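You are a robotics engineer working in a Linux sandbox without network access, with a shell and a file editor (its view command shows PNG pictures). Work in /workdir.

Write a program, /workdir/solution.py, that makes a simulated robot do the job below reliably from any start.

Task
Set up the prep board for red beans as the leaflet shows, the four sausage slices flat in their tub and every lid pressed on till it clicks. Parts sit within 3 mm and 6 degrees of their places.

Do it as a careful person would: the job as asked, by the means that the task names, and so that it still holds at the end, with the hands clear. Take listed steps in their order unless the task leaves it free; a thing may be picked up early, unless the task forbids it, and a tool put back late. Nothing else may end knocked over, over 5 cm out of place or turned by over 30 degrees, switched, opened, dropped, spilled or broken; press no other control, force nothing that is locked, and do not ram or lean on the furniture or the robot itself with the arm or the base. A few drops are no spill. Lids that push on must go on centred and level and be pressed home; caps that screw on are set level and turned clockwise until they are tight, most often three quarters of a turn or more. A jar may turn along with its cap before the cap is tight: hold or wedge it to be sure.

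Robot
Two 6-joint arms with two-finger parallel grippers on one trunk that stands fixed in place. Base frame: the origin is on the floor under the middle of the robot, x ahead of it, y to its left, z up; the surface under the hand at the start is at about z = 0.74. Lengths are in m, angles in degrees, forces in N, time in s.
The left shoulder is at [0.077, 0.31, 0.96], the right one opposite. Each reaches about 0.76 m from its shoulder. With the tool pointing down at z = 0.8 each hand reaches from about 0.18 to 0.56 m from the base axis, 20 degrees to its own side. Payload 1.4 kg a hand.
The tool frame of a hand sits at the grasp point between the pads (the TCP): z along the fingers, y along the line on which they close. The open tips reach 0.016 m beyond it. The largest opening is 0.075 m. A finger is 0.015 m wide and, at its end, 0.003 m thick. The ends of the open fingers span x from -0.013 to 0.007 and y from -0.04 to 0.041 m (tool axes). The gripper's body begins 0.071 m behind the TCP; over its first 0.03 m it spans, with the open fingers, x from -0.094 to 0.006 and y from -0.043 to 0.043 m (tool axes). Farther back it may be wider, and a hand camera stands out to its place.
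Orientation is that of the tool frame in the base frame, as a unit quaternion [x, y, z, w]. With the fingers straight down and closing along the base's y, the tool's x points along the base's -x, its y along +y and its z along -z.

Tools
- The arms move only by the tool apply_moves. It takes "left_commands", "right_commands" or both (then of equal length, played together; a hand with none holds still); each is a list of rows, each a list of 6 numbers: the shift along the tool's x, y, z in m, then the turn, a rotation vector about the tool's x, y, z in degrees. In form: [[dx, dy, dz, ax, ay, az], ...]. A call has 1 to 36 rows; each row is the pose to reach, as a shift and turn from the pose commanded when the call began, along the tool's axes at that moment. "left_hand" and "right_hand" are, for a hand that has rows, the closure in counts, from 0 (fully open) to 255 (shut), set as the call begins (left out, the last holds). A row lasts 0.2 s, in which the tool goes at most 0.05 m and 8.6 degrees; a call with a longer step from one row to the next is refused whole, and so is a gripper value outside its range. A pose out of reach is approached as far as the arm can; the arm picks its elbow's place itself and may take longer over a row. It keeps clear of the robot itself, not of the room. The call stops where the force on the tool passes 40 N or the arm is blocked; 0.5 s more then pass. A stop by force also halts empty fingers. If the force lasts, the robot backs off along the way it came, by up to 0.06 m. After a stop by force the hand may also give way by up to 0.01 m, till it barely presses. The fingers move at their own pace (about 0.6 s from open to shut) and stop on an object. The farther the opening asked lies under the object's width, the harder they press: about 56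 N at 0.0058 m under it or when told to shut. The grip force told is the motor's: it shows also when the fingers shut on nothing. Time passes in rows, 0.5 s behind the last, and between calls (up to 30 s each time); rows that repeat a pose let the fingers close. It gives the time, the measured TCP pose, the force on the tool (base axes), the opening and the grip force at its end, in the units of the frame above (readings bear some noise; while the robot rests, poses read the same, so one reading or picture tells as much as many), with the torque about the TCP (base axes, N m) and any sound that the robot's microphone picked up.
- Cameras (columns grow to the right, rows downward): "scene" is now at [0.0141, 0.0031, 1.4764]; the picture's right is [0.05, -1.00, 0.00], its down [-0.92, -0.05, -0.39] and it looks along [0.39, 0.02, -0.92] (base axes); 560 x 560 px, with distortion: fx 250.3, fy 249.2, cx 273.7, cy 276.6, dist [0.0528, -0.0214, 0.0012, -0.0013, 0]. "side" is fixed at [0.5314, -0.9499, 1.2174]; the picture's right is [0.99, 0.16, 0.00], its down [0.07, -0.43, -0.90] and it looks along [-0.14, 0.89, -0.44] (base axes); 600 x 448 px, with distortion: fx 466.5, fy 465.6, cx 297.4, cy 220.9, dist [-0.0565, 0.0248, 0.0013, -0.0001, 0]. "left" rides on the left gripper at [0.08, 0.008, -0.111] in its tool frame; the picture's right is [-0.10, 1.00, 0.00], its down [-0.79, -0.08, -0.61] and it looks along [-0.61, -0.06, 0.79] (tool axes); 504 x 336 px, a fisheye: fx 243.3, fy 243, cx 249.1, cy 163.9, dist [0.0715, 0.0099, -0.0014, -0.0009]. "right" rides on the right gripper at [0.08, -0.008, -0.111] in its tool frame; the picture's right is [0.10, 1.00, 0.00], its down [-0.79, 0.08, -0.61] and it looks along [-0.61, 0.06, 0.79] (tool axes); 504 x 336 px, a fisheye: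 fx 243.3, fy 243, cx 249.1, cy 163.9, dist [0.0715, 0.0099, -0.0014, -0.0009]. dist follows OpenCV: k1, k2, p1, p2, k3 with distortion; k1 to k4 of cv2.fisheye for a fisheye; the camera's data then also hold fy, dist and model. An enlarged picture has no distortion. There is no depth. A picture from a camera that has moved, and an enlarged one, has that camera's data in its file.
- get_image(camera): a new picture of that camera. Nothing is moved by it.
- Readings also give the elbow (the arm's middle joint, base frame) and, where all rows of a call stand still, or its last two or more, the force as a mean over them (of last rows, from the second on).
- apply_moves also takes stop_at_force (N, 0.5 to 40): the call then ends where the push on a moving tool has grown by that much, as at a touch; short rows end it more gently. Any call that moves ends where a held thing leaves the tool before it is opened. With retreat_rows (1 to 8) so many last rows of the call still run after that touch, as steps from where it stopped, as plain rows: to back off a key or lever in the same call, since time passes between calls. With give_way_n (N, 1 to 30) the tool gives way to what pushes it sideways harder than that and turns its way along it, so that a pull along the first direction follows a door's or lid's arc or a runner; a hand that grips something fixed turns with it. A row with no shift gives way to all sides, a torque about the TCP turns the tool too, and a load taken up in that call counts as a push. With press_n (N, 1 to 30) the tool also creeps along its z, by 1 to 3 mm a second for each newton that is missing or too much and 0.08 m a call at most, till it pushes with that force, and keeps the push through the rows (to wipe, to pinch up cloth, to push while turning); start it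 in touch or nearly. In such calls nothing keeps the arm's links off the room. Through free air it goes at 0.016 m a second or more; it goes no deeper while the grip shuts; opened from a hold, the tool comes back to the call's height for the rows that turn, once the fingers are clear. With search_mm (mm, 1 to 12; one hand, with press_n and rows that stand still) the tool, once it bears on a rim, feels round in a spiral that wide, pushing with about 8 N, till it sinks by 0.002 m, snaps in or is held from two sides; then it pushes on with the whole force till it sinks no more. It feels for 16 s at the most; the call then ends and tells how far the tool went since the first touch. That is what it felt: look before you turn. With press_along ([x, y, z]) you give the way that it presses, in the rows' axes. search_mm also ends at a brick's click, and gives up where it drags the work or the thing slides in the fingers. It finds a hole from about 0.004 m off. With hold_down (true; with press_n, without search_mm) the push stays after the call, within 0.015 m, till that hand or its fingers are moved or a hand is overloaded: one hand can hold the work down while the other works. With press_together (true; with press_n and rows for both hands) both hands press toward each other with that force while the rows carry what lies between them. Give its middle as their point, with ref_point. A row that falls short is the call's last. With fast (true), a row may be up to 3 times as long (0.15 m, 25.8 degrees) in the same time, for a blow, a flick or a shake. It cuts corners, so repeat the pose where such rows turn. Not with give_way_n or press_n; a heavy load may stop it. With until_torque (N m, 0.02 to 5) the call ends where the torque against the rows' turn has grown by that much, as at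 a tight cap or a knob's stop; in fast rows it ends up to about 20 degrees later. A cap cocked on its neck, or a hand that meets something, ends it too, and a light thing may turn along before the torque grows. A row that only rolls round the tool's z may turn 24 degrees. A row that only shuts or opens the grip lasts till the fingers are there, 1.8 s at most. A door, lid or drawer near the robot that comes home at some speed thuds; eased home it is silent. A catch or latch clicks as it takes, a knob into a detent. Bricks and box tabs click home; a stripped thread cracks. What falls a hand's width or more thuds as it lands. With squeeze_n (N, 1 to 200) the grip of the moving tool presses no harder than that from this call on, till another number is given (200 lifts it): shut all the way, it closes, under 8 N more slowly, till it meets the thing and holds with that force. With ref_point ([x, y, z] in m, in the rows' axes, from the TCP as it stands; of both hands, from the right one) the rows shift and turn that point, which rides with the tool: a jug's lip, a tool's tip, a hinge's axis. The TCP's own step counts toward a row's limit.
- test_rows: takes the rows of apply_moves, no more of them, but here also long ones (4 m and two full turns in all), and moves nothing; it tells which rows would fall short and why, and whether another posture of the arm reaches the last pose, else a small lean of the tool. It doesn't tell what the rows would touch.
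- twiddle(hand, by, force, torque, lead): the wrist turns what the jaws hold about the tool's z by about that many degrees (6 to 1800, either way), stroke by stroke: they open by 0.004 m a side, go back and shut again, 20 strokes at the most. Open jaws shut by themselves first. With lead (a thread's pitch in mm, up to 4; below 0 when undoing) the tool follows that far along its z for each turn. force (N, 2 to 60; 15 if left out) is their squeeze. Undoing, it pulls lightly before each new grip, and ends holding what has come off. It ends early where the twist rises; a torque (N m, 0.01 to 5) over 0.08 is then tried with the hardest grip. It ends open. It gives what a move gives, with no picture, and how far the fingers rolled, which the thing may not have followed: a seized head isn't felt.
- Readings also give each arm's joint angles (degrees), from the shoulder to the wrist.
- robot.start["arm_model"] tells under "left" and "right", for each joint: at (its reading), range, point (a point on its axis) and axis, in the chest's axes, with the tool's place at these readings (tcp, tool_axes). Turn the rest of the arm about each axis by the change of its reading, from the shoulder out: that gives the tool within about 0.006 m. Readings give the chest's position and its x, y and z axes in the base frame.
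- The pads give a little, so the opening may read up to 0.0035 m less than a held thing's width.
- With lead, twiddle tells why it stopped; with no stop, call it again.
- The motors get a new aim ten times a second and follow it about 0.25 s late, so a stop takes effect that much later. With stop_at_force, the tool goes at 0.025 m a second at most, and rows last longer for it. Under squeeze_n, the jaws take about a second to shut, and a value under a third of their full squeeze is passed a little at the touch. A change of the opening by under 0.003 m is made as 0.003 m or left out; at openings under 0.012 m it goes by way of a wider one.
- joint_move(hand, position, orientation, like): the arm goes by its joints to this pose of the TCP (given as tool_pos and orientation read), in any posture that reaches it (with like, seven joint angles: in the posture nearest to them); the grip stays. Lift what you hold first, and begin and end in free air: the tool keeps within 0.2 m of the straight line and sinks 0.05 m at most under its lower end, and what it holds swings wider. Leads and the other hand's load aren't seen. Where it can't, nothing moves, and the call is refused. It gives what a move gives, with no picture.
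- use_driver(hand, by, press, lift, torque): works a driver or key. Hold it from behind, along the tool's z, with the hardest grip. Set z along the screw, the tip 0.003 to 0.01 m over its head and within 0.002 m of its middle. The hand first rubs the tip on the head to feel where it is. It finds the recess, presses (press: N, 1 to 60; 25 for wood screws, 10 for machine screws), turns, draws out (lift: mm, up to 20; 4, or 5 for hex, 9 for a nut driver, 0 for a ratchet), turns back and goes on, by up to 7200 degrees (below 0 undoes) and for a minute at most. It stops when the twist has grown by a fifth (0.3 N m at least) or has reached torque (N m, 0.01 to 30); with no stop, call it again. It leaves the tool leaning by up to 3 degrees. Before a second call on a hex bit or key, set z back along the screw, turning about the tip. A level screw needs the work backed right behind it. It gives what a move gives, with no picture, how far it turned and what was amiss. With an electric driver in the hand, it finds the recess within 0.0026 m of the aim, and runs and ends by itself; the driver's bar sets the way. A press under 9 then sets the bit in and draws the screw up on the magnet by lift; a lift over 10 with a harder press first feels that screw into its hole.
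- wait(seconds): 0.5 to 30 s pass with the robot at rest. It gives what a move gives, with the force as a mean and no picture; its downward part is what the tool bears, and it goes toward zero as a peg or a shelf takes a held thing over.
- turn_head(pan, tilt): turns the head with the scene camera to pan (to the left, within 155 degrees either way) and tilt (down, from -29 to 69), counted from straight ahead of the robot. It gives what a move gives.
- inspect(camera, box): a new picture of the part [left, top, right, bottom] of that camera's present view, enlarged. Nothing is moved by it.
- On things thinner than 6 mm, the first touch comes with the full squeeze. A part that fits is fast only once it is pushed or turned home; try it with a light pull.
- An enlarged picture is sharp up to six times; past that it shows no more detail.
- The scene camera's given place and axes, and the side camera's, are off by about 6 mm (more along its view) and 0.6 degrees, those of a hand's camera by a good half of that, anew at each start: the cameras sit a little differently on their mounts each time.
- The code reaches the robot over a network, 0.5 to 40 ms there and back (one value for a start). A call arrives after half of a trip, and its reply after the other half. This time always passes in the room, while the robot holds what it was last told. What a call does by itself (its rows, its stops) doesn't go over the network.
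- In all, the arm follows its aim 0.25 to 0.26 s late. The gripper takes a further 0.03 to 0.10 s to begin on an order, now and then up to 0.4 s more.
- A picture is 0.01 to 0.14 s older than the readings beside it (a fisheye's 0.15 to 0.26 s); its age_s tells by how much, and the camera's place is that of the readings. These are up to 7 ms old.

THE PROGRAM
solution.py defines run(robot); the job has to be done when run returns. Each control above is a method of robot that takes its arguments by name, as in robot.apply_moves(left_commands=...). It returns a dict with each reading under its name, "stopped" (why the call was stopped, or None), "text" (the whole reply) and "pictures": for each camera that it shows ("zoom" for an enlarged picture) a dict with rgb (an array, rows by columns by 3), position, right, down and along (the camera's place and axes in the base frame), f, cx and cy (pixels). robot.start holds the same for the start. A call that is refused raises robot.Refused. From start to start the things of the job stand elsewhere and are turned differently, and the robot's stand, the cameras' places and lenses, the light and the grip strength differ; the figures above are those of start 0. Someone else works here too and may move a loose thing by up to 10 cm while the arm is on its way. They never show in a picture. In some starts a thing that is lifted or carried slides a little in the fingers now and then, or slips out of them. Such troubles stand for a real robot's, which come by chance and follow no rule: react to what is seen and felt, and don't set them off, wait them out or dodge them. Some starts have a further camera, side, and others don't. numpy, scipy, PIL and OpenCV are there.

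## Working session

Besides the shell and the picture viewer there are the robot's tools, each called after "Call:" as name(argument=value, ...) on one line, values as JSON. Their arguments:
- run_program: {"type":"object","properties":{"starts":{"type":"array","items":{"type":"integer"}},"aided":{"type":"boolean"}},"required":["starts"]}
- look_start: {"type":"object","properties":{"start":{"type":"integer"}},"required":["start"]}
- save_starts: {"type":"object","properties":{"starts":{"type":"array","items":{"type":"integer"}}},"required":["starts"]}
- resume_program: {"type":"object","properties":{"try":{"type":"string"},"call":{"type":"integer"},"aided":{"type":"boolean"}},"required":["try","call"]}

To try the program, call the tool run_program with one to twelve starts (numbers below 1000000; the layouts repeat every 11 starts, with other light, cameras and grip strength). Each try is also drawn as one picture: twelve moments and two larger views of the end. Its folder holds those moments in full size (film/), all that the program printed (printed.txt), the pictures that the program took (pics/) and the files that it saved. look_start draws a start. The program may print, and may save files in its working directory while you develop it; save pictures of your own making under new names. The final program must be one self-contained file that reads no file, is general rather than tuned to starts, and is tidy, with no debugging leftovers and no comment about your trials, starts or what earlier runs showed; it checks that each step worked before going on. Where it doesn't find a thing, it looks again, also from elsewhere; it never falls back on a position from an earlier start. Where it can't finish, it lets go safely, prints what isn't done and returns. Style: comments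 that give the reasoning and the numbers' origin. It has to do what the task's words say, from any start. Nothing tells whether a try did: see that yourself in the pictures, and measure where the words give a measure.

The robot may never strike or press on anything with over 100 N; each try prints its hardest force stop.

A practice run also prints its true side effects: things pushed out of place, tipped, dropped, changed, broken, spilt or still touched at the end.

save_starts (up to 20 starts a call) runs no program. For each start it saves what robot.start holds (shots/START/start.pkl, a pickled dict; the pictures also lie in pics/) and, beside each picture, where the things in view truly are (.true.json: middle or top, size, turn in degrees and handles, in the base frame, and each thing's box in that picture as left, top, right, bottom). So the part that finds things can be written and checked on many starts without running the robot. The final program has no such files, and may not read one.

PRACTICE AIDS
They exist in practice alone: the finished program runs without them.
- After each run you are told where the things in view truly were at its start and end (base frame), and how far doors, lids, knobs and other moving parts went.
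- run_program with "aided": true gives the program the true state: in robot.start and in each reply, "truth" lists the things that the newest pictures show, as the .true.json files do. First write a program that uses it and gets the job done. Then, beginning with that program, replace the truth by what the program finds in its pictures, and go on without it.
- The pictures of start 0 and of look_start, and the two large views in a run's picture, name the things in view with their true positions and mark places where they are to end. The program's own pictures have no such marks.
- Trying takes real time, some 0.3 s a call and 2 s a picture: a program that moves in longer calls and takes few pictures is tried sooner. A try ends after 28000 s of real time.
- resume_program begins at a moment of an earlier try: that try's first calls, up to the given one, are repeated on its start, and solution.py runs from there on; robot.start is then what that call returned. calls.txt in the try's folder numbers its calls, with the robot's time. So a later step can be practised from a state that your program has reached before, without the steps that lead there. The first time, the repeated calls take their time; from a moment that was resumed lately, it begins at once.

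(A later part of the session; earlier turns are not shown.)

```bash
cd /workdir; cat src/s6*.py
```

```text
# ---------------------------------------------------------------------------
# Driving an arm
# ---------------------------------------------------------------------------

# Steps per row of 0.2 s; apply_moves allows 0.05 m and 8.6 degrees.
BRISK, GENTLE, CREEP = 0.035, 0.01, 0.003
ROW_TURN = 7 * DEG
# Joints that turn fast trail unevenly, so that the hand dips by centimetres. Near the
# table they keep to a pace at which it dips by 5 mm at most: heights, and turns per row.
JOINT_PACE = (0.92, 1.05), (2.5 * DEG, 7 * DEG)
MOST_ROWS = 36


class Trouble(Exception):
    """A step has not gone as planned."""


class Hand:
    """One arm with its gripper and camera. All poses given to it are true ones."""

    def __init__(self, robot, side):
        self.robot, self.side = robot, side
        self.calibration = Calibration(side)
        self.mount, self.mount_doubt = camera_mount(side), spread(0.003, 0.35 * DEG)
        self.held, self.in_hand, self.suspected = None, None, None
        self.held_width, self.clicks = 0.0, 0
        self.read(robot.start)
        self.command = self.reading

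    def read(self, reply):
        side = self.side
        self.reply = reply
        self.reading = Pose(reply[f'{side}_tool_pos'], Rotation.from_quat(reply[f'{side}_orientation']).as_matrix())
        self.opening = reply[f'{side}_width']
        self.force = np.array(reply.get(f'{side}_mean force', reply[f'{side}_contact_force']))
        self.clicks += any(word in str(reply.get('heard')) for word in ('snap', 'click'))

    @property
    def pose(self):
        return self.calibration.true_pose(self.reading)

    @property
    def load(self):
        """Points on what the hand holds, in the tool frame."""
        if not self.held:
            return np.zeros((0, 3))
        return Part(self.held.kind, self.held.colour, self.in_hand).hull()

    @property
    def business_end(self):
        """The held part's foot, or else the fingertips, in the tool frame."""
        return self.in_hand.p if self.held else np.array([0, 0, TIP])

    def command_for(self, pose, push=(0, 0, 0)):
        """The command that brings the tool to a pose, where it pushes with the force push.

        The joints yield, the wrist's above all, so that a deeper aim alone would also push
        sideways. Each joint is aimed off by just what it will yield to that force."""
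        q = self.calibration.confine(self.calibration.joints_for(pose))
        frames = arm_frames(self.side, q)
        tip = frames[-1].world(self.business_end)
        levers = np.array([np.cross(frame.R[:, axis], tip - frame.p) for frame, axis in zip(frames, JOINT_AXES)])
        return arm_frames(self.side, self.calibration.confine(q + levers @ push / JOINT_STIFFNESS))[-1]

    def send(self, commands, opening=None, pace=BRISK, rest=2, lag=math.inf, **options):
        """Goes through commanded poses in straight lines, at most pace a row, and stays for rest rows.

        With stop_at_force it returns whether it touched something. Any other stop is
        trouble, and so is ending over lag short of the command."""
        poses = [self.command]
        for end in commands:
            start = poses[-1]
            step = start.step_to(end)
            bend = np.abs(solve_arm(self.side, end) - solve_arm(self.side, start))[1:4].max()
            count = math.ceil(max(norm(step[:3]) / pace, norm(step[3:]) / ROW_TURN, 1e-9,
                                  bend / np.interp(min(start.p[2], end.p[2]), *JOINT_PACE)))
            poses += [start.toward(end, (i + 1) / count) for i in range(count)]
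        poses = poses[1:] + poses[-1:] * rest
        if opening is not None:
            options[f'{self.side}_hand'] = int(round(255 * (1 - opening / FULL_OPENING)))
        for first in range(0, len(poses), MOST_ROWS):
            batch = poses[first:first + MOST_ROWS]
            steps = [self.command.inverse() @ pose for pose in batch]
            rows = [[*step.p, *np.degrees(rotvec(step.R))] for step in steps]
            self.read(self.robot.apply_moves(**{f'{self.side}_commands': rows}, **options))
            reason = self.reply['stopped']
            if reason:
                # The reply tells where a stop has left the robot's command.
                way = [a.toward(b, share) for a, b in zip([self.command] + batch, batch)
                       for share in np.linspace(0, 1, 21)]
                self.command = self.reading if 'the measured one' in reason else min(way, key=self.distance)
                if 'as much as was asked' in reason:
                    return True
                raise self.stall(reason.split(';')[0])
            self.command = batch[-1]
            if self.distance(self.command) > lag:
                # A row out of reach is the call's last, and the reply doesn't tell which it was.
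                self.command = self.reading
                raise self.stall('falls short')
        return False

    def stall(self, what):
        """The trouble of a stop. Near the end of the elbow's or the wrist's range, that is cut shorter."""
        q, (low, high) = solve_arm(self.side, self.reading), self.calibration.ranges()
        spare = min(q[2] - low[2], high[3] - q[3])
        if spare < 8 * DEG:
            self.calibration.caution = min(self.calibration.caution + max(0.0, spare) + 4 * DEG, 12 * DEG)
        return Trouble(f'the {self.side} hand {what}')

    def distance(self, command):
        return norm(command.step_to(self.reading) * (1, 1, 1, 0.1, 0.1, 0.1))

    def follow(self, poses, pace=BRISK, **options):
        return self.send([self.command_for(pose) for pose in poses], pace=pace, lag=0.022, **options)

    def realign(self):
        """Corrects the command on record, in free air; returns whether it was wrong.

        Stops may leave the robot's command shifted and turned from it, and the next long
        move would go astray. Weight and friction alone make up to 6 mm and 1.3 degrees."""
        step = self.command.step_to(self.reading)
        wrong = norm(step[:3]) > 0.009 or norm(step[3:]) > 1.5 * DEG
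        if wrong:
            self.command = self.reading
        return wrong

    def arrive(self, route, opening):
        """Follows a route through free air, and waits till the camera can take a sharp picture."""
        self.realign()
        # A picture is up to 0.26 s old, so the soft wrist has to be at rest well before it.
        self.follow(route, rest=5, opening=opening)
        if self.realign():
            self.follow(route[-1:], rest=5)

    def settle(self, pose, tolerance, pace=GENTLE, **options):
        """Goes to a pose close by, or till it meets something; returns how far above the pose it ends.

        Friction and weight hold the arm a little off its command. Rows count from that
        command, so shifting it on record leads all later ones on. An ever smaller part
        of the miss will do; with all of it, the sticking joints would hunt."""
        miss = pose.world(self.business_end) - self.pose.world(self.business_end)
        for share in (0.6, 0.5, 0.3, 0.3, 0):
            touched = self.follow([pose], pace, **options)
            before, miss = miss, pose.world(self.business_end) - self.pose.world(self.business_end)
            if touched:
                # Friction alone can feel like a touch, but then the hand gets farther next time.
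                if norm(miss) < 0.0045 or norm(miss - before) < 0.002:
                    break
            elif norm(miss * (1, 1, 0.5)) < tolerance:
                break
            else:
                self.command = self.command.shifted(-share * np.clip(miss, -0.005, 0.005))
        return -miss[2]

    def lower(self, pose, force):
        """Lowers the held part till it stands; returns how far above pose that is."""
        return self.settle(pose.shifted(-0.0015 * UP), math.inf, CREEP, stop_at_force=force) - 0.0015

    def press(self, touch, most):
        """Pushes straight down ever harder from the pose touch, till a click is heard or the force is most."""
        free, clicks = self.force, self.clicks
        push, felt, way = np.zeros(3), np.zeros(3), [self.command_for(touch)]
        for _ in range(14):
            push -= np.r_[np.clip(-0.5 * felt[:2], -2, 2), min(5.0, most + 1 - felt[2])]
            way.append(self.command_for(touch, push))
            self.send(way[-1:], pace=0.005, rest=3)
            felt = self.force - free
            slid = norm(self.pose.world(self.business_end) - touch.world(self.business_end)) > 0.018
            if slid or self.clicks > clicks or max(felt[2], self.force[2] - 3) > most:
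                break
        self.send(way[::-1])

    def stroke(self, poses, force):
        """Rests the fingertips on something with this force and draws it along through the poses."""
        self.send([self.command_for(poses[0], -force * UP)], pace=CREEP)
        self.send([self.command_for(pose, -force * UP) for pose in poses[1:]], pace=0.004)
        self.send([self.command_for(poses[-1].shifted(UP * 0.005))], pace=0.005)

    def nudge(self, start, shift, force):
        """Rests the fingertips on a slice at the pose start with this force, and draws it along by a small shift.

        A steep arm gives by only 0.4 mm a newton, so the push is felt for step by step.
        Sticking joints trail unevenly, so it is the readings that tell when the shift is made."""
        lead, felt, origin = UP * 0.003, 0.0, None
        self.settle(start.shifted(UP * 0.012), 0.0015)
        self.settle(start.shifted(lead), 0.001, CREEP)
        free = self.force[2]
        for _ in range(30):
            self.send([self.command_for(start.shifted(lead), -np.clip(felt + 0.8, 0, force) * UP)], pace=CREEP)
            felt, tips = self.force[2] - free, self.pose.world(self.business_end)
            if felt > force / 2:
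                origin = tips if origin is None else origin
                left = shift - (tips - origin) * (1, 1, 0)
                if left @ unit(shift) < 0.0004 or lead @ unit(shift) > norm(shift) + 0.004:
                    break
                lead = lead + at_most(left, 0.001)
            lead[2] = max(-0.004, lead[2] - np.clip(0.0003 * (force - felt), -0.001, 0.0007))
        # The push is taken off where the hand has got to, or it would spring aside.
        here = self.pose
        for rise in (0.001, 0.006):
            self.send([self.command_for(here.shifted(UP * rise))], pace=CREEP)

    def carrying(self, stance, spot):
        """The tool pose at which the held part rests on a spot as the stance has it, however it has slid."""
        axes = stance.tool(spot).R @ self.in_hand.R
        axes = swing(axes[:, 2], rot_z(stance.heading) @ stance.hold.axis) @ axes
        return self.held.posed(spot, axes) @ self.in_hand.inverse()

    def grip(self, opening, rows=4, **options):
        """Moves the fingers and waits till they stand still, since they may begin late."""
        self.send([], opening, rest=rows, **options)
        for _ in range(4):
            before = self.opening
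            if abs(before - opening) < 0.003:
                return
            self.send([])
            if abs(self.opening - before) < 0.0008:
                return

    def close_on(self, part, width):
        """Shuts the fingers on a part; returns whether they hold something of about this width."""
        # A slice dents from about 7 N on, and the first touch passes the squeeze that is asked for.
        with contextlib.suppress(Trouble):
            # Pushed over from one finger to the other, a part may seem to leave them.
            self.grip(0, 7, squeeze_n=2 if part.kind == 'slice' else 15)
        if self.reply['stopped']:
            self.grip(0, 7)
        # The pads centre it and square it up.
        pose = self.pose.inverse() @ part.pose
        axis = pose.R[:, 2]
        square = unit(axis * ((0, 1, 0) if abs(axis[1]) > 0.7 else (1, 0, 1)))
        self.in_hand = Pose((pose.p + axis * part.height / 2) * (1, 0, 1) - square * part.height / 2,
                            swing(axis, square) @ pose.R)
        self.held_width = self.opening
        if width - (0.012 if part.kind == 'slice' and width > part.height else 0.005) < self.opening < width + 0.005:
            self.held = part
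        return self.held is part

    def has_lost_hold(self):
        return abs(self.opening - self.held_width) > 0.008

    def picture(self, point=None, half=140):
        """The whole picture, or an enlarged one of half pixels round a point."""
        if point is None:
            picture = self.robot.get_image(camera=self.side)['pictures'][self.side]
        else:
            lens = View(self.robot.start['pictures'][self.side], self.pose @ self.mount)
            middle = np.clip(lens.project(point), half, lens.size - half)
            box = [int(v) for v in np.r_[middle - half, middle + half]]
            picture = self.robot.inspect(camera=self.side, box=box)['pictures']['zoom']
        return View(picture)

    def see_fingers(self, view):
        """Refines the camera's place on the hand from the open fingers in a view."""
        view.pose = self.mount
        reach = 0.004 + 20 * math.sqrt(self.mount_doubt[0, 0])
        fit = Fit(view, {Fingers(self.opening): FIXED}, [], self.mount_doubt, reach)
        if fit.overall > 0.6:
            self.mount, self.mount_doubt = view.pose, fit.doubt[view] + spread(0.0002, 0)
        return fit.overall > 0.6

    def place_view(self, view, scene, point, boldness):
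        """Fits the view's camera and the things in it to each other, and learns from that.

        Returns the fit, or None if the things aren't there as expected, or would put
        the camera over boldness standard deviations from where it should be."""
        view.pose, doubt = self.calibration.expect(self.reading, self.mount)
        tool = view.pose @ self.mount.inverse()
        hide_gripper(view, tool, self.opening, 0.012 + 4 * math.sqrt(self.mount_doubt[0, 0]))
        if self.held:
            self.held.pose = tool @ self.in_hand
            view.hide(self.held.hull(0.002), 0)
        # So near, the hand's own shadow and the insides of things upset the expected contrasts.
        view.leniency = 0.4
        scene.anchor()
        others = [thing for thing in scene.things if thing is not self.held]
        things = [thing for thing in others if thing.kind != 'leaflet']
        before = [thing.pose for thing in things]
        # The angle by which the outlines may be off, for the camera's doubt and 3 mm of the things'.
        shift_doubt = np.trace(doubt[:3, :3]) + 0.003 ** 2
        blur = math.sqrt(np.trace(doubt[3:, 3:]) + shift_doubt / norm(point - view.pose.p) ** 2)
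        fit = Fit(view, {thing: thing.doubt for thing in things}, others, doubt, min(2 * blur, 12 * DEG))
        shift = self.calibration.expected.step_to(view.pose)
        plausible = shift @ np.linalg.solve(doubt, shift) < boldness ** 2
        good = fit.overall > 0.45 and fit.points_on_edge >= 25 and plausible
        for thing, pose in zip(things, before):
            # From over 0.3 m off, the head has seen it better.
            if not good or fit.support[thing] < 0.4 or fit.seen[thing] < 0.2 or norm(pose.p - view.pose.p) > 0.3:
                thing.pose = pose
        if not good:
            return None
        self.calibration.learn(self.reading, self.mount, view.pose, fit.doubt[view])
        return fit

    def see_held(self, view, scene):
        """Finds how the held part sits in the fingers; returns how much of its outline agrees.

        That is known to 2 mm, or else the part has slid. Edges behind it can
        feign a slide, so one is only suspected till a second view shows the same."""
        part, tool = self.held, view.pose @ self.mount.inverse()
        view.usable[:] = 1
        hide_gripper(view, tool, self.opening, 0.012)
        axes = np.kron(np.eye(2), tool.R)

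        def attempt(slide, turn, reach):
            # The flat pads keep it centred and square; it can slide, and turn about their line.
            part.pose = tool @ self.in_hand
            doubt = spread((slide, min(slide, 0.001), slide), (0.4 * DEG, turn, 0.4 * DEG))
            fit = Fit(view, {part: axes @ doubt @ axes.T}, scene.things, FIXED, reach)
            return fit.support[part], tool.inverse() @ part.pose

        support, in_hand = attempt(0.0018, 0.8 * DEG, 0)
        earlier, self.suspected = self.suspected, None
        if support < 0.7:
            slid = max(attempt(0.004, 5 * DEG, 2 * DEG), attempt(0.008, 12 * DEG, 5 * DEG), key=lambda pair: pair[0])
            if slid[0] > max(0.55, support + 0.15):
                if earlier and (np.abs(earlier.step_to(slid[1])) < np.repeat((0.002, 3 * DEG), 3)).all():
                    support, in_hand = slid
                else:
                    self.suspected = slid[1]
        if support > 0.35 and not self.suspected:
            self.in_hand = in_hand
        part.pose = tool @ self.in_hand
        return support
```

```bash
cd /workdir; cat src/s4*.py
```

```text
# ---------------------------------------------------------------------------
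# Finding things from the head
# ---------------------------------------------------------------------------

# What is searched: all of the table that the arms could reach.
SEARCH_X, SEARCH_Y = (0.19, 0.88), (-0.80, 0.78)


def stitch(pictures, pose=None):
    """One view from several enlargements of the same picture, which differ only in scale and shift."""
    focal = max(p['f'] for p in pictures)
    spans = [(np.array([[0, 0], p['rgb'].shape[1::-1]]) - (p['cx'], p['cy'])) * focal / p['f']
             for p in pictures]
    low, high = np.floor(np.min(spans, (0, 1))), np.ceil(np.max(spans, (0, 1)))
    size = tuple((high - low).astype(int))
    rgb, filled = np.zeros((size[1], size[0], 3), np.uint8), np.zeros(size[::-1], np.uint8)
    for p in pictures:
        k = focal / p['f']
        warp = np.array([[k, 0, -low[0] - k * p['cx']], [0, k, -low[1] - k * p['cy']]])
        inside = cv2.warpAffine(np.ones(p['rgb'].shape[:2], np.float32), warp, size) > 0.99
        rgb[inside] = cv2.warpAffine(p['rgb'], warp, size, flags=cv2.INTER_CUBIC,
                                     borderMode=cv2.BORDER_REPLICATE)[inside]
        filled[inside] = 1
    view = View(dict(pictures[0], rgb=rgb, f=focal, cx=-low[0], cy=-low[1]), pose)
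    view.usable = cv2.erode(filled, np.ones((5, 5))).astype(np.float32)
    return view


def table_grid(step, z, xs=SEARCH_X, ys=SEARCH_Y):
    x, y = np.meshgrid(np.arange(*xs, step), np.arange(*ys, step), indexing='ij')
    return np.stack([x, y, np.full_like(x, z)], -1)


def table_tone(view, spots=None):
    """The tone at most of these spots; by default at most of the space before the robot."""
    if spots is None:
        spots = table_grid(0.015, TABLE_Z, (0.25, 0.7), (-0.4, 0.4))
    pixels = view.project(spots).reshape(-1, 2)
    return np.median(view.sample(view.tones, pixels[view.sample(view.usable, pixels) > 0.99]), 0)


def likeness(tones, model):
    """How well tones (less the table's) pass for the model's, from 0 to 1."""
    difference = tones - model
    hue_slack = 0.07 + 0.2 * norm(np.asarray(model)[..., 1:])
    return np.exp(-0.5 * ((difference[..., 0] / 0.3) ** 2 + (norm(difference[..., 1:]) / hue_slack) ** 2))


def match_patch(view, z, weight, patch, headings):
    """The pose at the height z where a patch best covers the pixels that weight marks.

    patch(x, y) tells where it wants them (1) and where not (-1)."""
    step = 0.004
    grid = table_grid(step, z)
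    image = view.sample(weight.astype(np.float32), view.project(grid))
    x, y = np.meshgrid(*[np.arange(-62, 63) * step] * 2, indexing='ij')
    best, pose = -np.inf, None
    for heading in headings:
        c, s = math.cos(heading), math.sin(heading)
        wanted = patch(c * x + s * y, c * y - s * x)
        kernel = (wanted > 0) / (wanted > 0).sum() - (wanted < 0) / (wanted < 0).sum()
        score = cv2.filter2D(image, -1, kernel, borderType=cv2.BORDER_CONSTANT)
        if score.max() > best:
            best = score.max()
            pose = Pose(grid[np.unravel_index(score.argmax(), score.shape)], rot_z(heading))
    return pose, best


def find_board(view, table, camera_doubt=FIXED):
    """The wooden rectangle of the board's size; its recesses tell which way round it lies.

    That size is known, so it also corrects the view's camera, as far as that is in doubt."""
    def patch(x, y):
        beyond = np.maximum(np.abs(x) - Board.HALF[0], np.abs(y) - Board.HALF[1])
        return np.where(beyond < 0, 1, np.where(beyond < 0.025, -1, 0))

    wood = likeness(view.tones - table, TONES['wood'][0])
    pose, score = match_patch(view, TABLE_Z + Board.THICKNESS, wood, patch, np.arange(0, 180, 2) * DEG)
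    found, camera = [], view.pose
    for turn in (0, math.pi):
        board, view.pose = Board(pose @ Pose(R=rot_z(turn))), camera
        for reach in (DEG, 0):
            fit = Fit(view, {board: on_table(0.03, 3 * DEG)}, (), camera_doubt, reach)
        found.append((fit.support[board], board, view.pose))
    support, board, corrected = max(found, key=lambda option: option[0])
    good = score > 0.2 and support > 0.5
    view.pose = corrected if good else camera
    return board if good else None


class Leaflet:
    """The standing leaflet. Its pose is that of the middle of its lower edge, x pointing behind it."""

    kind = 'leaflet'
    HALF_WIDTH, LENGTH, LEAN = 0.213, 0.30, 30 * DEG
    top_tone = TONES['white'][0]

    def __init__(self, pose):
        self.pose = pose
        self.sheet = pose @ Pose(R=rot_y(self.LEAN))

    def crossing(self, starts, directions, grow=0.0):
        low, high = slab(self.sheet.local(starts), directions @ self.sheet.R,
                         np.array([0.01, -self.HALF_WIDTH, 0]), np.array([0.012, self.HALF_WIDTH, self.LENGTH]))
        return low.max(1), high.min(1)

    def hide_in(self, view):
        view.hide(self.sheet.world([(0.003, y, z) for y in (-self.HALF_WIDTH, self.HALF_WIDTH)
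                                    for z in (0, self.LENGTH)]), 0)


def find_leaflet(view, table):
    """A white band of the leaflet's width with bare table before and beside it."""
    def patch(x, y):
        beyond = np.maximum(-x, np.abs(y) - Leaflet.HALF_WIDTH)
        return np.where(x > 0.03, 0, np.where(beyond < 0, 1, np.where(beyond < 0.02, -1, 0)))

    tones = view.tones - table
    white = np.clip(tones[..., 0] / 0.2, 0, 1) * (norm(tones[..., 1:]) < 0.22)
    pose, score = match_patch(view, TABLE_Z, white, patch, np.arange(-16, 17, 1) * DEG)
    return Leaflet(pose) if score > 0.35 else None


def find_wall(view):
    """The y of the wall on the left: the nearest long straight edge on that side of the table."""
    ys = np.arange(0.40, 0.90, 0.003)
    xs = np.linspace(0.25, 0.85, 60)
    strength = np.zeros(len(ys))
    for slope in np.arange(-0.06, 0.061, 0.015):
        y = ys[:, None] + slope * (xs - 0.5)
        points = np.stack([np.broadcast_to(xs, y.shape), y, np.full_like(y, TABLE_Z)], -1)
        inner, outer = (view.sample(view.tones, view.project(points + (0, dy, 0))) for dy in (-0.008, 0.008))
        strength = np.maximum(strength, norm(np.median(outer - inner, 1)))
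    strong = strength > max(0.06, 0.6 * strength.max())
    return ys[np.argmax(strong)] if strong.any() else ys[-1]


def colour_match(view, table, part, others):
    """How well the part's faces in the picture have its colours."""
    edges = visible_edges(part, others, view.pose.p)
    pixels = view.project(edges.points - 0.003 * edges.normals)
    if not len(pixels):
        return 0.0
    tones = view.sample(view.tones, pixels) - table
    models = (part.top_tone, part.side_tone, part.side_tone + DARKER)[:3 if part.kind == 'tub' else 2]
    return np.mean(np.max([likeness(tones, m) for m in models], 0))


# How a part may rest: its axes with x toward the camera, the doubt of these, and a
# handicap, since the freer an outline is, the sooner it fits something else.
UPRIGHT = ([np.eye(3)], on_table(0.005), 0.0)
LYING = ([rot_z(turn * DEG) @ rot_y(90 * DEG) for turn in np.arange(-90, 90, 22.5)], on_table(0.005, 10 * DEG), 0.06)
LEANING = ([rot_z(turn * DEG) @ rot_y(40 * DEG) for turn in range(0, 360, 45)], spread(0.004, 12 * DEG), 0.15)
# Parts in plain view score over 0.5, and things that merely resemble them mostly under 0.3.
CLEAR_FIND = 0.35


def find_parts(view, table, like, spots, others, ways, count=1):
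    """Up to count parts like the given one, the clearest first, each with a score from 0 to 1.

    Its outline is tried at all spots, resting in each of the ways, and fitted where it does best."""
    found, unexplained = [], copy.copy(view)
    unexplained.usable = view.usable.copy()
    for other in others:
        if isinstance(other, Part) and other.colour == like.colour:
            unexplained.hide(other.hull(), 0)
    for attitudes, doubt, handicap in ways:
        scores = np.array([outline_scores(unexplained, table, like, spots, axes) for axes in attitudes])
        for _ in range(2 * count + 2 + len(attitudes)):
            attitude, best = np.unravel_index(scores.argmax(), scores.shape)
            if scores[attitude, best] < 0.12:
                break
            scores[attitude, norm(spots - spots[best]) < 0.015] = 0
            axes = rot_z(direction(view.pose.p - spots[best])) @ attitudes[attitude]
            part = Part(like.kind, like.colour, like.posed(spots[best], axes))
            fit = Fit(view, {part: doubt}, others, reach=0)
            if fit.seen[part] > 0.35:
                match = min(1.0, colour_match(view, table, part, others) / 0.55)
                mirages = sum(norm(part.middle - mirage) < 0.025 for mirage in like.mirages)
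                found.append((fit.support[part] * match - handicap - 0.2 * mirages, part))
    chosen = []
    for quality, part in sorted(found, key=lambda pair: -pair[0]):
        if all(norm(part.middle - other.middle) > 1.7 * part.radius for _, other in chosen):
            chosen.append((quality, part))
    return chosen[:count]


def outline_scores(view, table, like, spots, axes):
    """For each spot, how much of a part's outline shows there, with the part's colour within."""
    model = Part(like.kind, like.colour, like.posed(np.zeros(3), axes))
    toward = unit((view.pose.p - spots) * (1, 1, 0))

    def tones_at(local, rows):
        points = (spots[rows, None] + toward[rows, None] * local[:, :1]
                  + np.cross(UP, toward[rows])[:, None] * local[:, 1:2] + UP * local[:, 2:])
        return view.sample(view.tones, view.project(points)) - table

    # A jar's label and a tub's mouth look otherwise, but its colour has to show near one end.
    tones = tones_at(line(model.pose.p, model.top, 2, 0.1), slice(None))
    rows = np.maximum(likeness(tones, model.top_tone), likeness(tones, model.side_tone)).max(1) > 0.2
    rows &= view.sample(view.usable, view.project(spots + model.middle)) > 0.5
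    scores = np.zeros(len(spots))
    if rows.any():
        eye = view.pose.p - spots[rows]
        edges = model.edges(np.array([np.median(norm(eye[:, :2])), 0, np.median(eye[:, 2])]))[::3]
        inside, outside = (tones_at(edges.points + offset * edges.normals, rows) for offset in (-0.002, 0.002))
        inner = np.maximum(likeness(inside, edges.inner), likeness(inside, model.side_tone))
        scores[rows] = (np.clip(norm(inside - outside) / 0.25, 0, 1) * inner).mean(1)
    return scores


def scan_side(view, part, others, heights):
    """The colours all round a jar at some heights, and how well the view shows each degree, from 0 to 1."""
    radial = ring(360)[0]
    points = part.pose.world(radial * LABEL_RADIUS + np.multiply.outer(heights, UP)[:, None])
    pixels, eye = view.project(points), part.pose.local(view.pose.p) - UP * np.mean(heights)
    facing = (unit(eye * (1, 1, 0) - radial * part.radius) * radial).sum(1)
    # Two pixels to the millimetre are as good as any more.
    weight = np.clip((facing - 0.3) / 0.5, 0, 1) * min(1.0, view.focal[0] / norm(eye) / 2000)
    shown = (view.sample(view.usable, pixels) > 0.99) & (norm(eye[:2]) > 0.35 * norm(eye))
    starts = points.reshape(-1, 3)
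    for other in others:
        if other is not part:
            enter, leave = other.crossing(starts, unit(view.pose.p - starts), 0.001)
            shown &= (leave < np.maximum(enter, 0.003)).reshape(shown.shape)
    return view.sample(view.smooth, pixels), weight * shown.all(0)


def read_label(view, jar, others):
    """Notes where the view shows the jar's label. It has far more blue in it than any jar above and below."""
    colours, weight = scan_side(view, jar, others, (0.017, 0.0385, 0.023, 0.0255, 0.03, 0.0325))
    blue = colours[..., 2] + 12
    ratio = blue[2:].max(0) / blue[:2].min(0)
    labelled = ratio > np.maximum(1.5, (1 + ndimage.maximum_filter1d(ratio, 15, mode='wrap')) / 2)
    for sign, stretches in ((1, labelled), (-1, ~labelled)):
        # Stretches of under 9 degrees are letters or glints.
        long = ndimage.grey_opening(stretches & (weight > 0), 9, mode='wrap')
        jar.label += long * weight * (sign - jar.label)


def cap_evidence(view, jar, others):
    """By how much more the hue steps where the jar's cap should begin than as far from its other end."""
    heights = CAP_FROM + np.array([0.0045, -0.004])
    colours, weight = scan_side(view, jar, others, np.r_[heights, jar.height - heights])
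    hues = np.einsum('hnc,n->hc', tone(colours)[..., 1:], weight) / (weight.sum() + 1e-9)
    return norm(hues[0] - hues[1]) - norm(hues[2] - hues[3])


def rim_contrast(view, part):
    """How much the brightness varies just inside the rim of the end that faces the camera."""
    z = part.height * (part.pose.local(view.pose.p)[2] > part.height / 2)
    rings = np.multiply.outer(part.radius - np.arange(0.0018, 0.0065, 0.0005), ring(48)[0])
    brightness = view.sample(view.tones, view.project(part.pose.world(rings + z * UP)))[..., 0]
    return np.percentile(np.ptp(brightness, axis=0), 65)


def is_reversed(view, part, others):
    """Whether the view shows the part's ends the other way round than its pose has them."""
    top_shows = part.pose.local(view.pose.p)[2] > part.height / 2
    if part.kind == 'jar':
        return cap_evidence(view, part, others) < 0
    if part.kind == 'slice':
        return not top_shows and part.pose.lean > 75 * DEG
    # A tub is open at its top and a lid underneath. An open end's contrast is over 0.5, a plain one's under 0.2.
    return (rim_contrast(view, part) > 0.33) != (top_shows == (part.kind == 'tub'))


def find_slice(view, tub, count):
    """Looks down into the tub for the top one of so many slices.

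    Returns about what share of its face's edge shows, and its offset from the tub's axis."""
    offsets = table_grid(0.00025, 0, *[(-0.006, 0.0061)] * 2).reshape(-1, 3)
    offsets, radial = offsets[norm(offsets) < SLICE_PLAY + 0.0006], ring(48)[0]
    rims = tub.pose.p + UP * (TUB_FLOOR + count * SLICE_PITCH) + offsets[:, None] + radial * SLICE_FACE
    face, skin = (view.sample(view.tones, view.project(rims + radial * out))[..., 0] for out in (-0.0005, 0.0005))
    share = np.clip((face - skin) / 0.8, 0, 1).mean(1)
    best = (share > share.max() - 0.05) & (norm(offsets - offsets[share.argmax()]) < 0.0012)
    return share.max(), offsets[best].mean(0)


def clash(a, b, eye):
    """Whether two candidates can't both be there: they overlap, or one would hide the other."""
    low, high = sorted((a, b), key=lambda part: part.spot[2])
    apart = norm((a.middle - b.middle)[:2])
    if apart < low.radius + 0.01 and high.spot[2] > low.spot[2] + 2 * low.rise - 0.007:
        return False  # The one lies on the other.
    if apart < sum(min(part.radius, part.height / 2) if part.fallen else part.radius for part in (a, b)) - 0.008:
        return True
    for front, back in ((a, b), (b, a)):
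        crown = back.middle + UP * back.rise
        enter, leave = front.crossing(crown[None], unit(eye - crown)[None], -0.008 * (front.kind == 'slice'))
        if leave[0] > max(enter[0], 0):
            return True
    return False


class Scene:
    """What is known of the table: the things, each with its pose and the covariance of that."""

    def __init__(self):
        tubs, jars = Board.ROWS['tub'][3], Board.ROWS['jar'][3]
        self.tubs = [Part('tub', colour, None) for colour in tubs]
        self.lids = [Part('lid', colour, None) for colour in tubs]
        self.jars = [Part('jar', colour, None) for colour in jars]
        self.slices = [Part('slice', 'meat', None) for _ in range(4)]
        self.plate = Part('plate', 'white', None)
        self.board, self.leaflet, self.wall = None, None, 0.45
        self.placed, self.clicked, self.checked = [], [], []
        self.stack = []  # the offsets from its axis of the slices seen in the tub, from the bottom up

    @property
    def all_parts(self):
        return [self.plate] + self.tubs + self.jars + self.lids + self.slices

    @property
    def parts(self):
        return [part for part in self.all_parts if part.pose is not None]

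    @property
    def loose(self):
        """The job's parts that still lie about."""
        return [part for part in self.parts if part not in self.placed and part is not self.plate]

    @property
    def things(self):
        return [thing for thing in (self.board, self.leaflet) if thing] + self.parts

    def host(self, part):
        """The tub that a part belongs in or on, if any."""
        if part.kind == 'lid':
            return self.tubs[self.lids.index(part)]
        return self.tubs[-1] if part.kind == 'slice' else None

    def goal(self, part):
        """Where the part's foot is when the fingers let go of it for good."""
        host = self.host(part)
        if not host:
            return self.board.seat(part)
        mouth = host.top if host in self.placed else self.board.seat(host) + UP * host.height
        return mouth - LID_RESTING * UP * (part.kind == 'lid')

    def label_turn(self, jar, axes):
        """By what angle a jar with these axes has to be turned for its label to face the board's front."""
        return wrap(self.board.front - direction(axes @ jar.label_middles().mean(0)))

    def is_done(self, part):
        return part in {'lid': self.clicked, 'slice': self.checked}.get(part.kind, self.placed)

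    def anchor(self):
        """Whatever is in its place rides with the board, within the play that it has there."""
        stack = TUB_FLOOR
        for part in self.placed:
            host = self.host(part)
            foot, play = self.board.seat(host or part), 0.0005
            if part.kind == 'lid':
                foot[2] += host.height - (LID_HOME if part in self.clicked else LID_RESTING)
            elif part.kind == 'slice':
                foot[2] += stack
                stack, play = stack + SLICE_PITCH, 0.003
            part.pose, part.doubt = part.resting(foot, part.pose.R), on_table(play)

    def forget(self, part):
        """The part's place is no longer known."""
        part.pose = None
        part.doubt_label(0)
        for record in (self.placed, self.clicked, self.checked):
            if part in record:
                record.remove(part)

    def review(self, view):
        """The parts that a view from the head doesn't show where they were."""
        def shift_of(thing, doubt):
            before = thing.pose
            fit = Fit(view, {thing: doubt}, self.things, reach=0.8 * DEG)
            shift, thing.pose = norm(thing.pose.p - before.p), before
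            return 0.0 if fit.seen[thing] < 0.25 else shift if fit.support[thing] > 0.35 else math.inf

        if self.leaflet:
            self.leaflet.hide_in(view)
        if shift_of(self.board, on_table(0.006, DEG)) > 0.008:
            self.board = find_board(view, table_tone(view)) or self.board
        self.anchor()
        # Of a closed tub only its lid shows well, and of what it holds too little.
        covered = [part if part.kind == 'slice' else self.host(part) for part in self.placed]
        return [part for part in self.parts if part not in covered and shift_of(part, on_table(0.006)) > 0.01]

    def see_stack(self, view):
        """Takes from a view down into their tub where the slices lie; returns how many lie flat in it."""
        # A flat slice on top shows all round, or half round if it is deep down and in shadow.
        # At a wrong height, other edges make up less than 0.7 of it.
        shares, offsets = zip((0.3, None), *(find_slice(view, self.tubs[-1], n + 1) for n in range(len(self.slices))))
        count = int(np.argmax(shares - 0.1 * np.arange(len(shares))))
        if count > len(self.stack):
            self.stack += [offsets[count]] * (count - len(self.stack))
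        elif count:
            # They slide more easily on the tub's floor than on each other, so they move as one.
            self.stack = [at_most(offset + offsets[count] - self.stack[count - 1], SLICE_PLAY)
                          for offset in self.stack[:count]]
        return count

    def ground(self, spots):
        """Of spots on the table those short of the leaflet and the wall, raised onto whatever is there."""
        free = spots[:, 1] < self.wall
        if self.leaflet:
            local = self.leaflet.pose.local(spots)
            free &= (local[:, 0] < 0) | (np.abs(local[:, 1]) > Leaflet.HALF_WIDTH)
        spots, board = spots[free], self.board
        spots[(np.abs(board.pose.local(spots)[:, :2]) < Board.HALF).all(1), 2] = board.pose.p[2]
        floors = [(board.seat(part), 0.008) for part in self.tubs + self.jars]
        floors += [(part.top, part.radius) for part in self.placed if part.kind != 'slice']
        if self.plate.pose is not None:
            floors.append((self.plate.pose.p + PLATE_FLOOR * UP, self.plate.radius - 0.01))
        for middle, radius in floors:
            spots[norm((spots - middle)[:, :2]) < radius, 2] = middle[2]
        return spots

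    def search(self, view, tidy=False, least=CLEAR_FIND):
        """Looks for the parts whose place isn't known. While all is tidy, they stand upright on the table."""
        table = table_tone(view)
        if self.leaflet:
            self.leaflet.hide_in(view)
        missing = [part for part in self.all_parts if part.pose is None]
        for colour in dict.fromkeys(part.colour for part in missing):
            wanted = [part for part in missing if part.colour == colour]
            spots = self.ground(table_grid(0.003, TABLE_Z).reshape(-1, 3))
            options = {}
            for like in {part.kind: part for part in wanted}.values():
                if tidy or like is self.plate:
                    places, ways = spots[spots[:, 2] < RAISED_Z], [UPRIGHT]
                else:
                    places, ways = spots, [UPRIGHT, LYING, LEANING]
                found = find_parts(view, table, like, places, self.things, ways, 6 if like.kind == 'slice' else 3)
                options[like.kind] = [(quality, part) for quality, part in found if quality > least
                                      and not any(clash(part, other, view.pose.p) for other in self.parts)]
            # Things of one colour pass for each other, so they are chosen together.
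            best, chosen = 0.0, ()
            for choice in itertools.product(*(options[part.kind] + [(0.0, None)] for part in wanted)):
                total = sum(quality for quality, _ in choice)
                there = [part for _, part in choice if part]
                if total > best and not any(clash(a, b, view.pose.p) for a, b in itertools.combinations(there, 2)):
                    best, chosen = total, choice
            for part, (quality, found) in zip(wanted, chosen):
                if found:
                    part.pose = found.pose
                    part.unsure |= found.astray or quality < CLEAR_FIND
                    # The head camera's errors bend the map, the more the farther from the board.
                    part.doubt = on_table(0.002 + 0.008 * norm(found.pose.p - self.board.pose.p))

    def make_out(self, view, part, near):
        """Finds from a close view how a part lies near some point; returns whether it is there."""
        others = [thing for thing in self.things if thing is not part]
        spots = self.ground(table_grid(0.002, TABLE_Z, *(near[:2, None] + (-0.045, 0.045))).reshape(-1, 3))
        around = self.ground(table_grid(0.01, TABLE_Z).reshape(-1, 3))
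        table = table_tone(view, around[around[:, 2] == TABLE_Z])
        found = [(quality, other) for quality, other in
                 find_parts(view, table, part, spots, others, [UPRIGHT, LYING, LEANING], 3)
                 if not any(clash(other, known, view.pose.p) for known in self.parts if known is not part)]
        if not found or found[0][0] < 0.3:
            return False
        # It may lean a little, or lie higher than thought.
        tries = []
        for doubt, handicap in ((on_table(0.003, 4 * DEG), 0.0), (spread(0.004, 8 * DEG), 0.1)):
            part.pose, part.doubt = found[0][1].pose, doubt
            for _ in range(2):
                support = Fit(view, {part: doubt}, others, reach=0).support[part]
            tries.append((support - handicap, part.pose, doubt / 2))
        support, part.pose, part.doubt = max(tries, key=lambda option: option[0])
        # Its distance is what the view tells worst. Anything it could lie on is at least 12 mm high.
        sight, lift = part.middle - view.pose.p, part.spot[2] - found[0][1].spot[2]
        if lift < 0.007:
            part.pose = part.pose.shifted(-sight * lift / sight[2])
        if is_reversed(view, part, others):
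            part.pose = part.flipped()
        return support > 0.45
```

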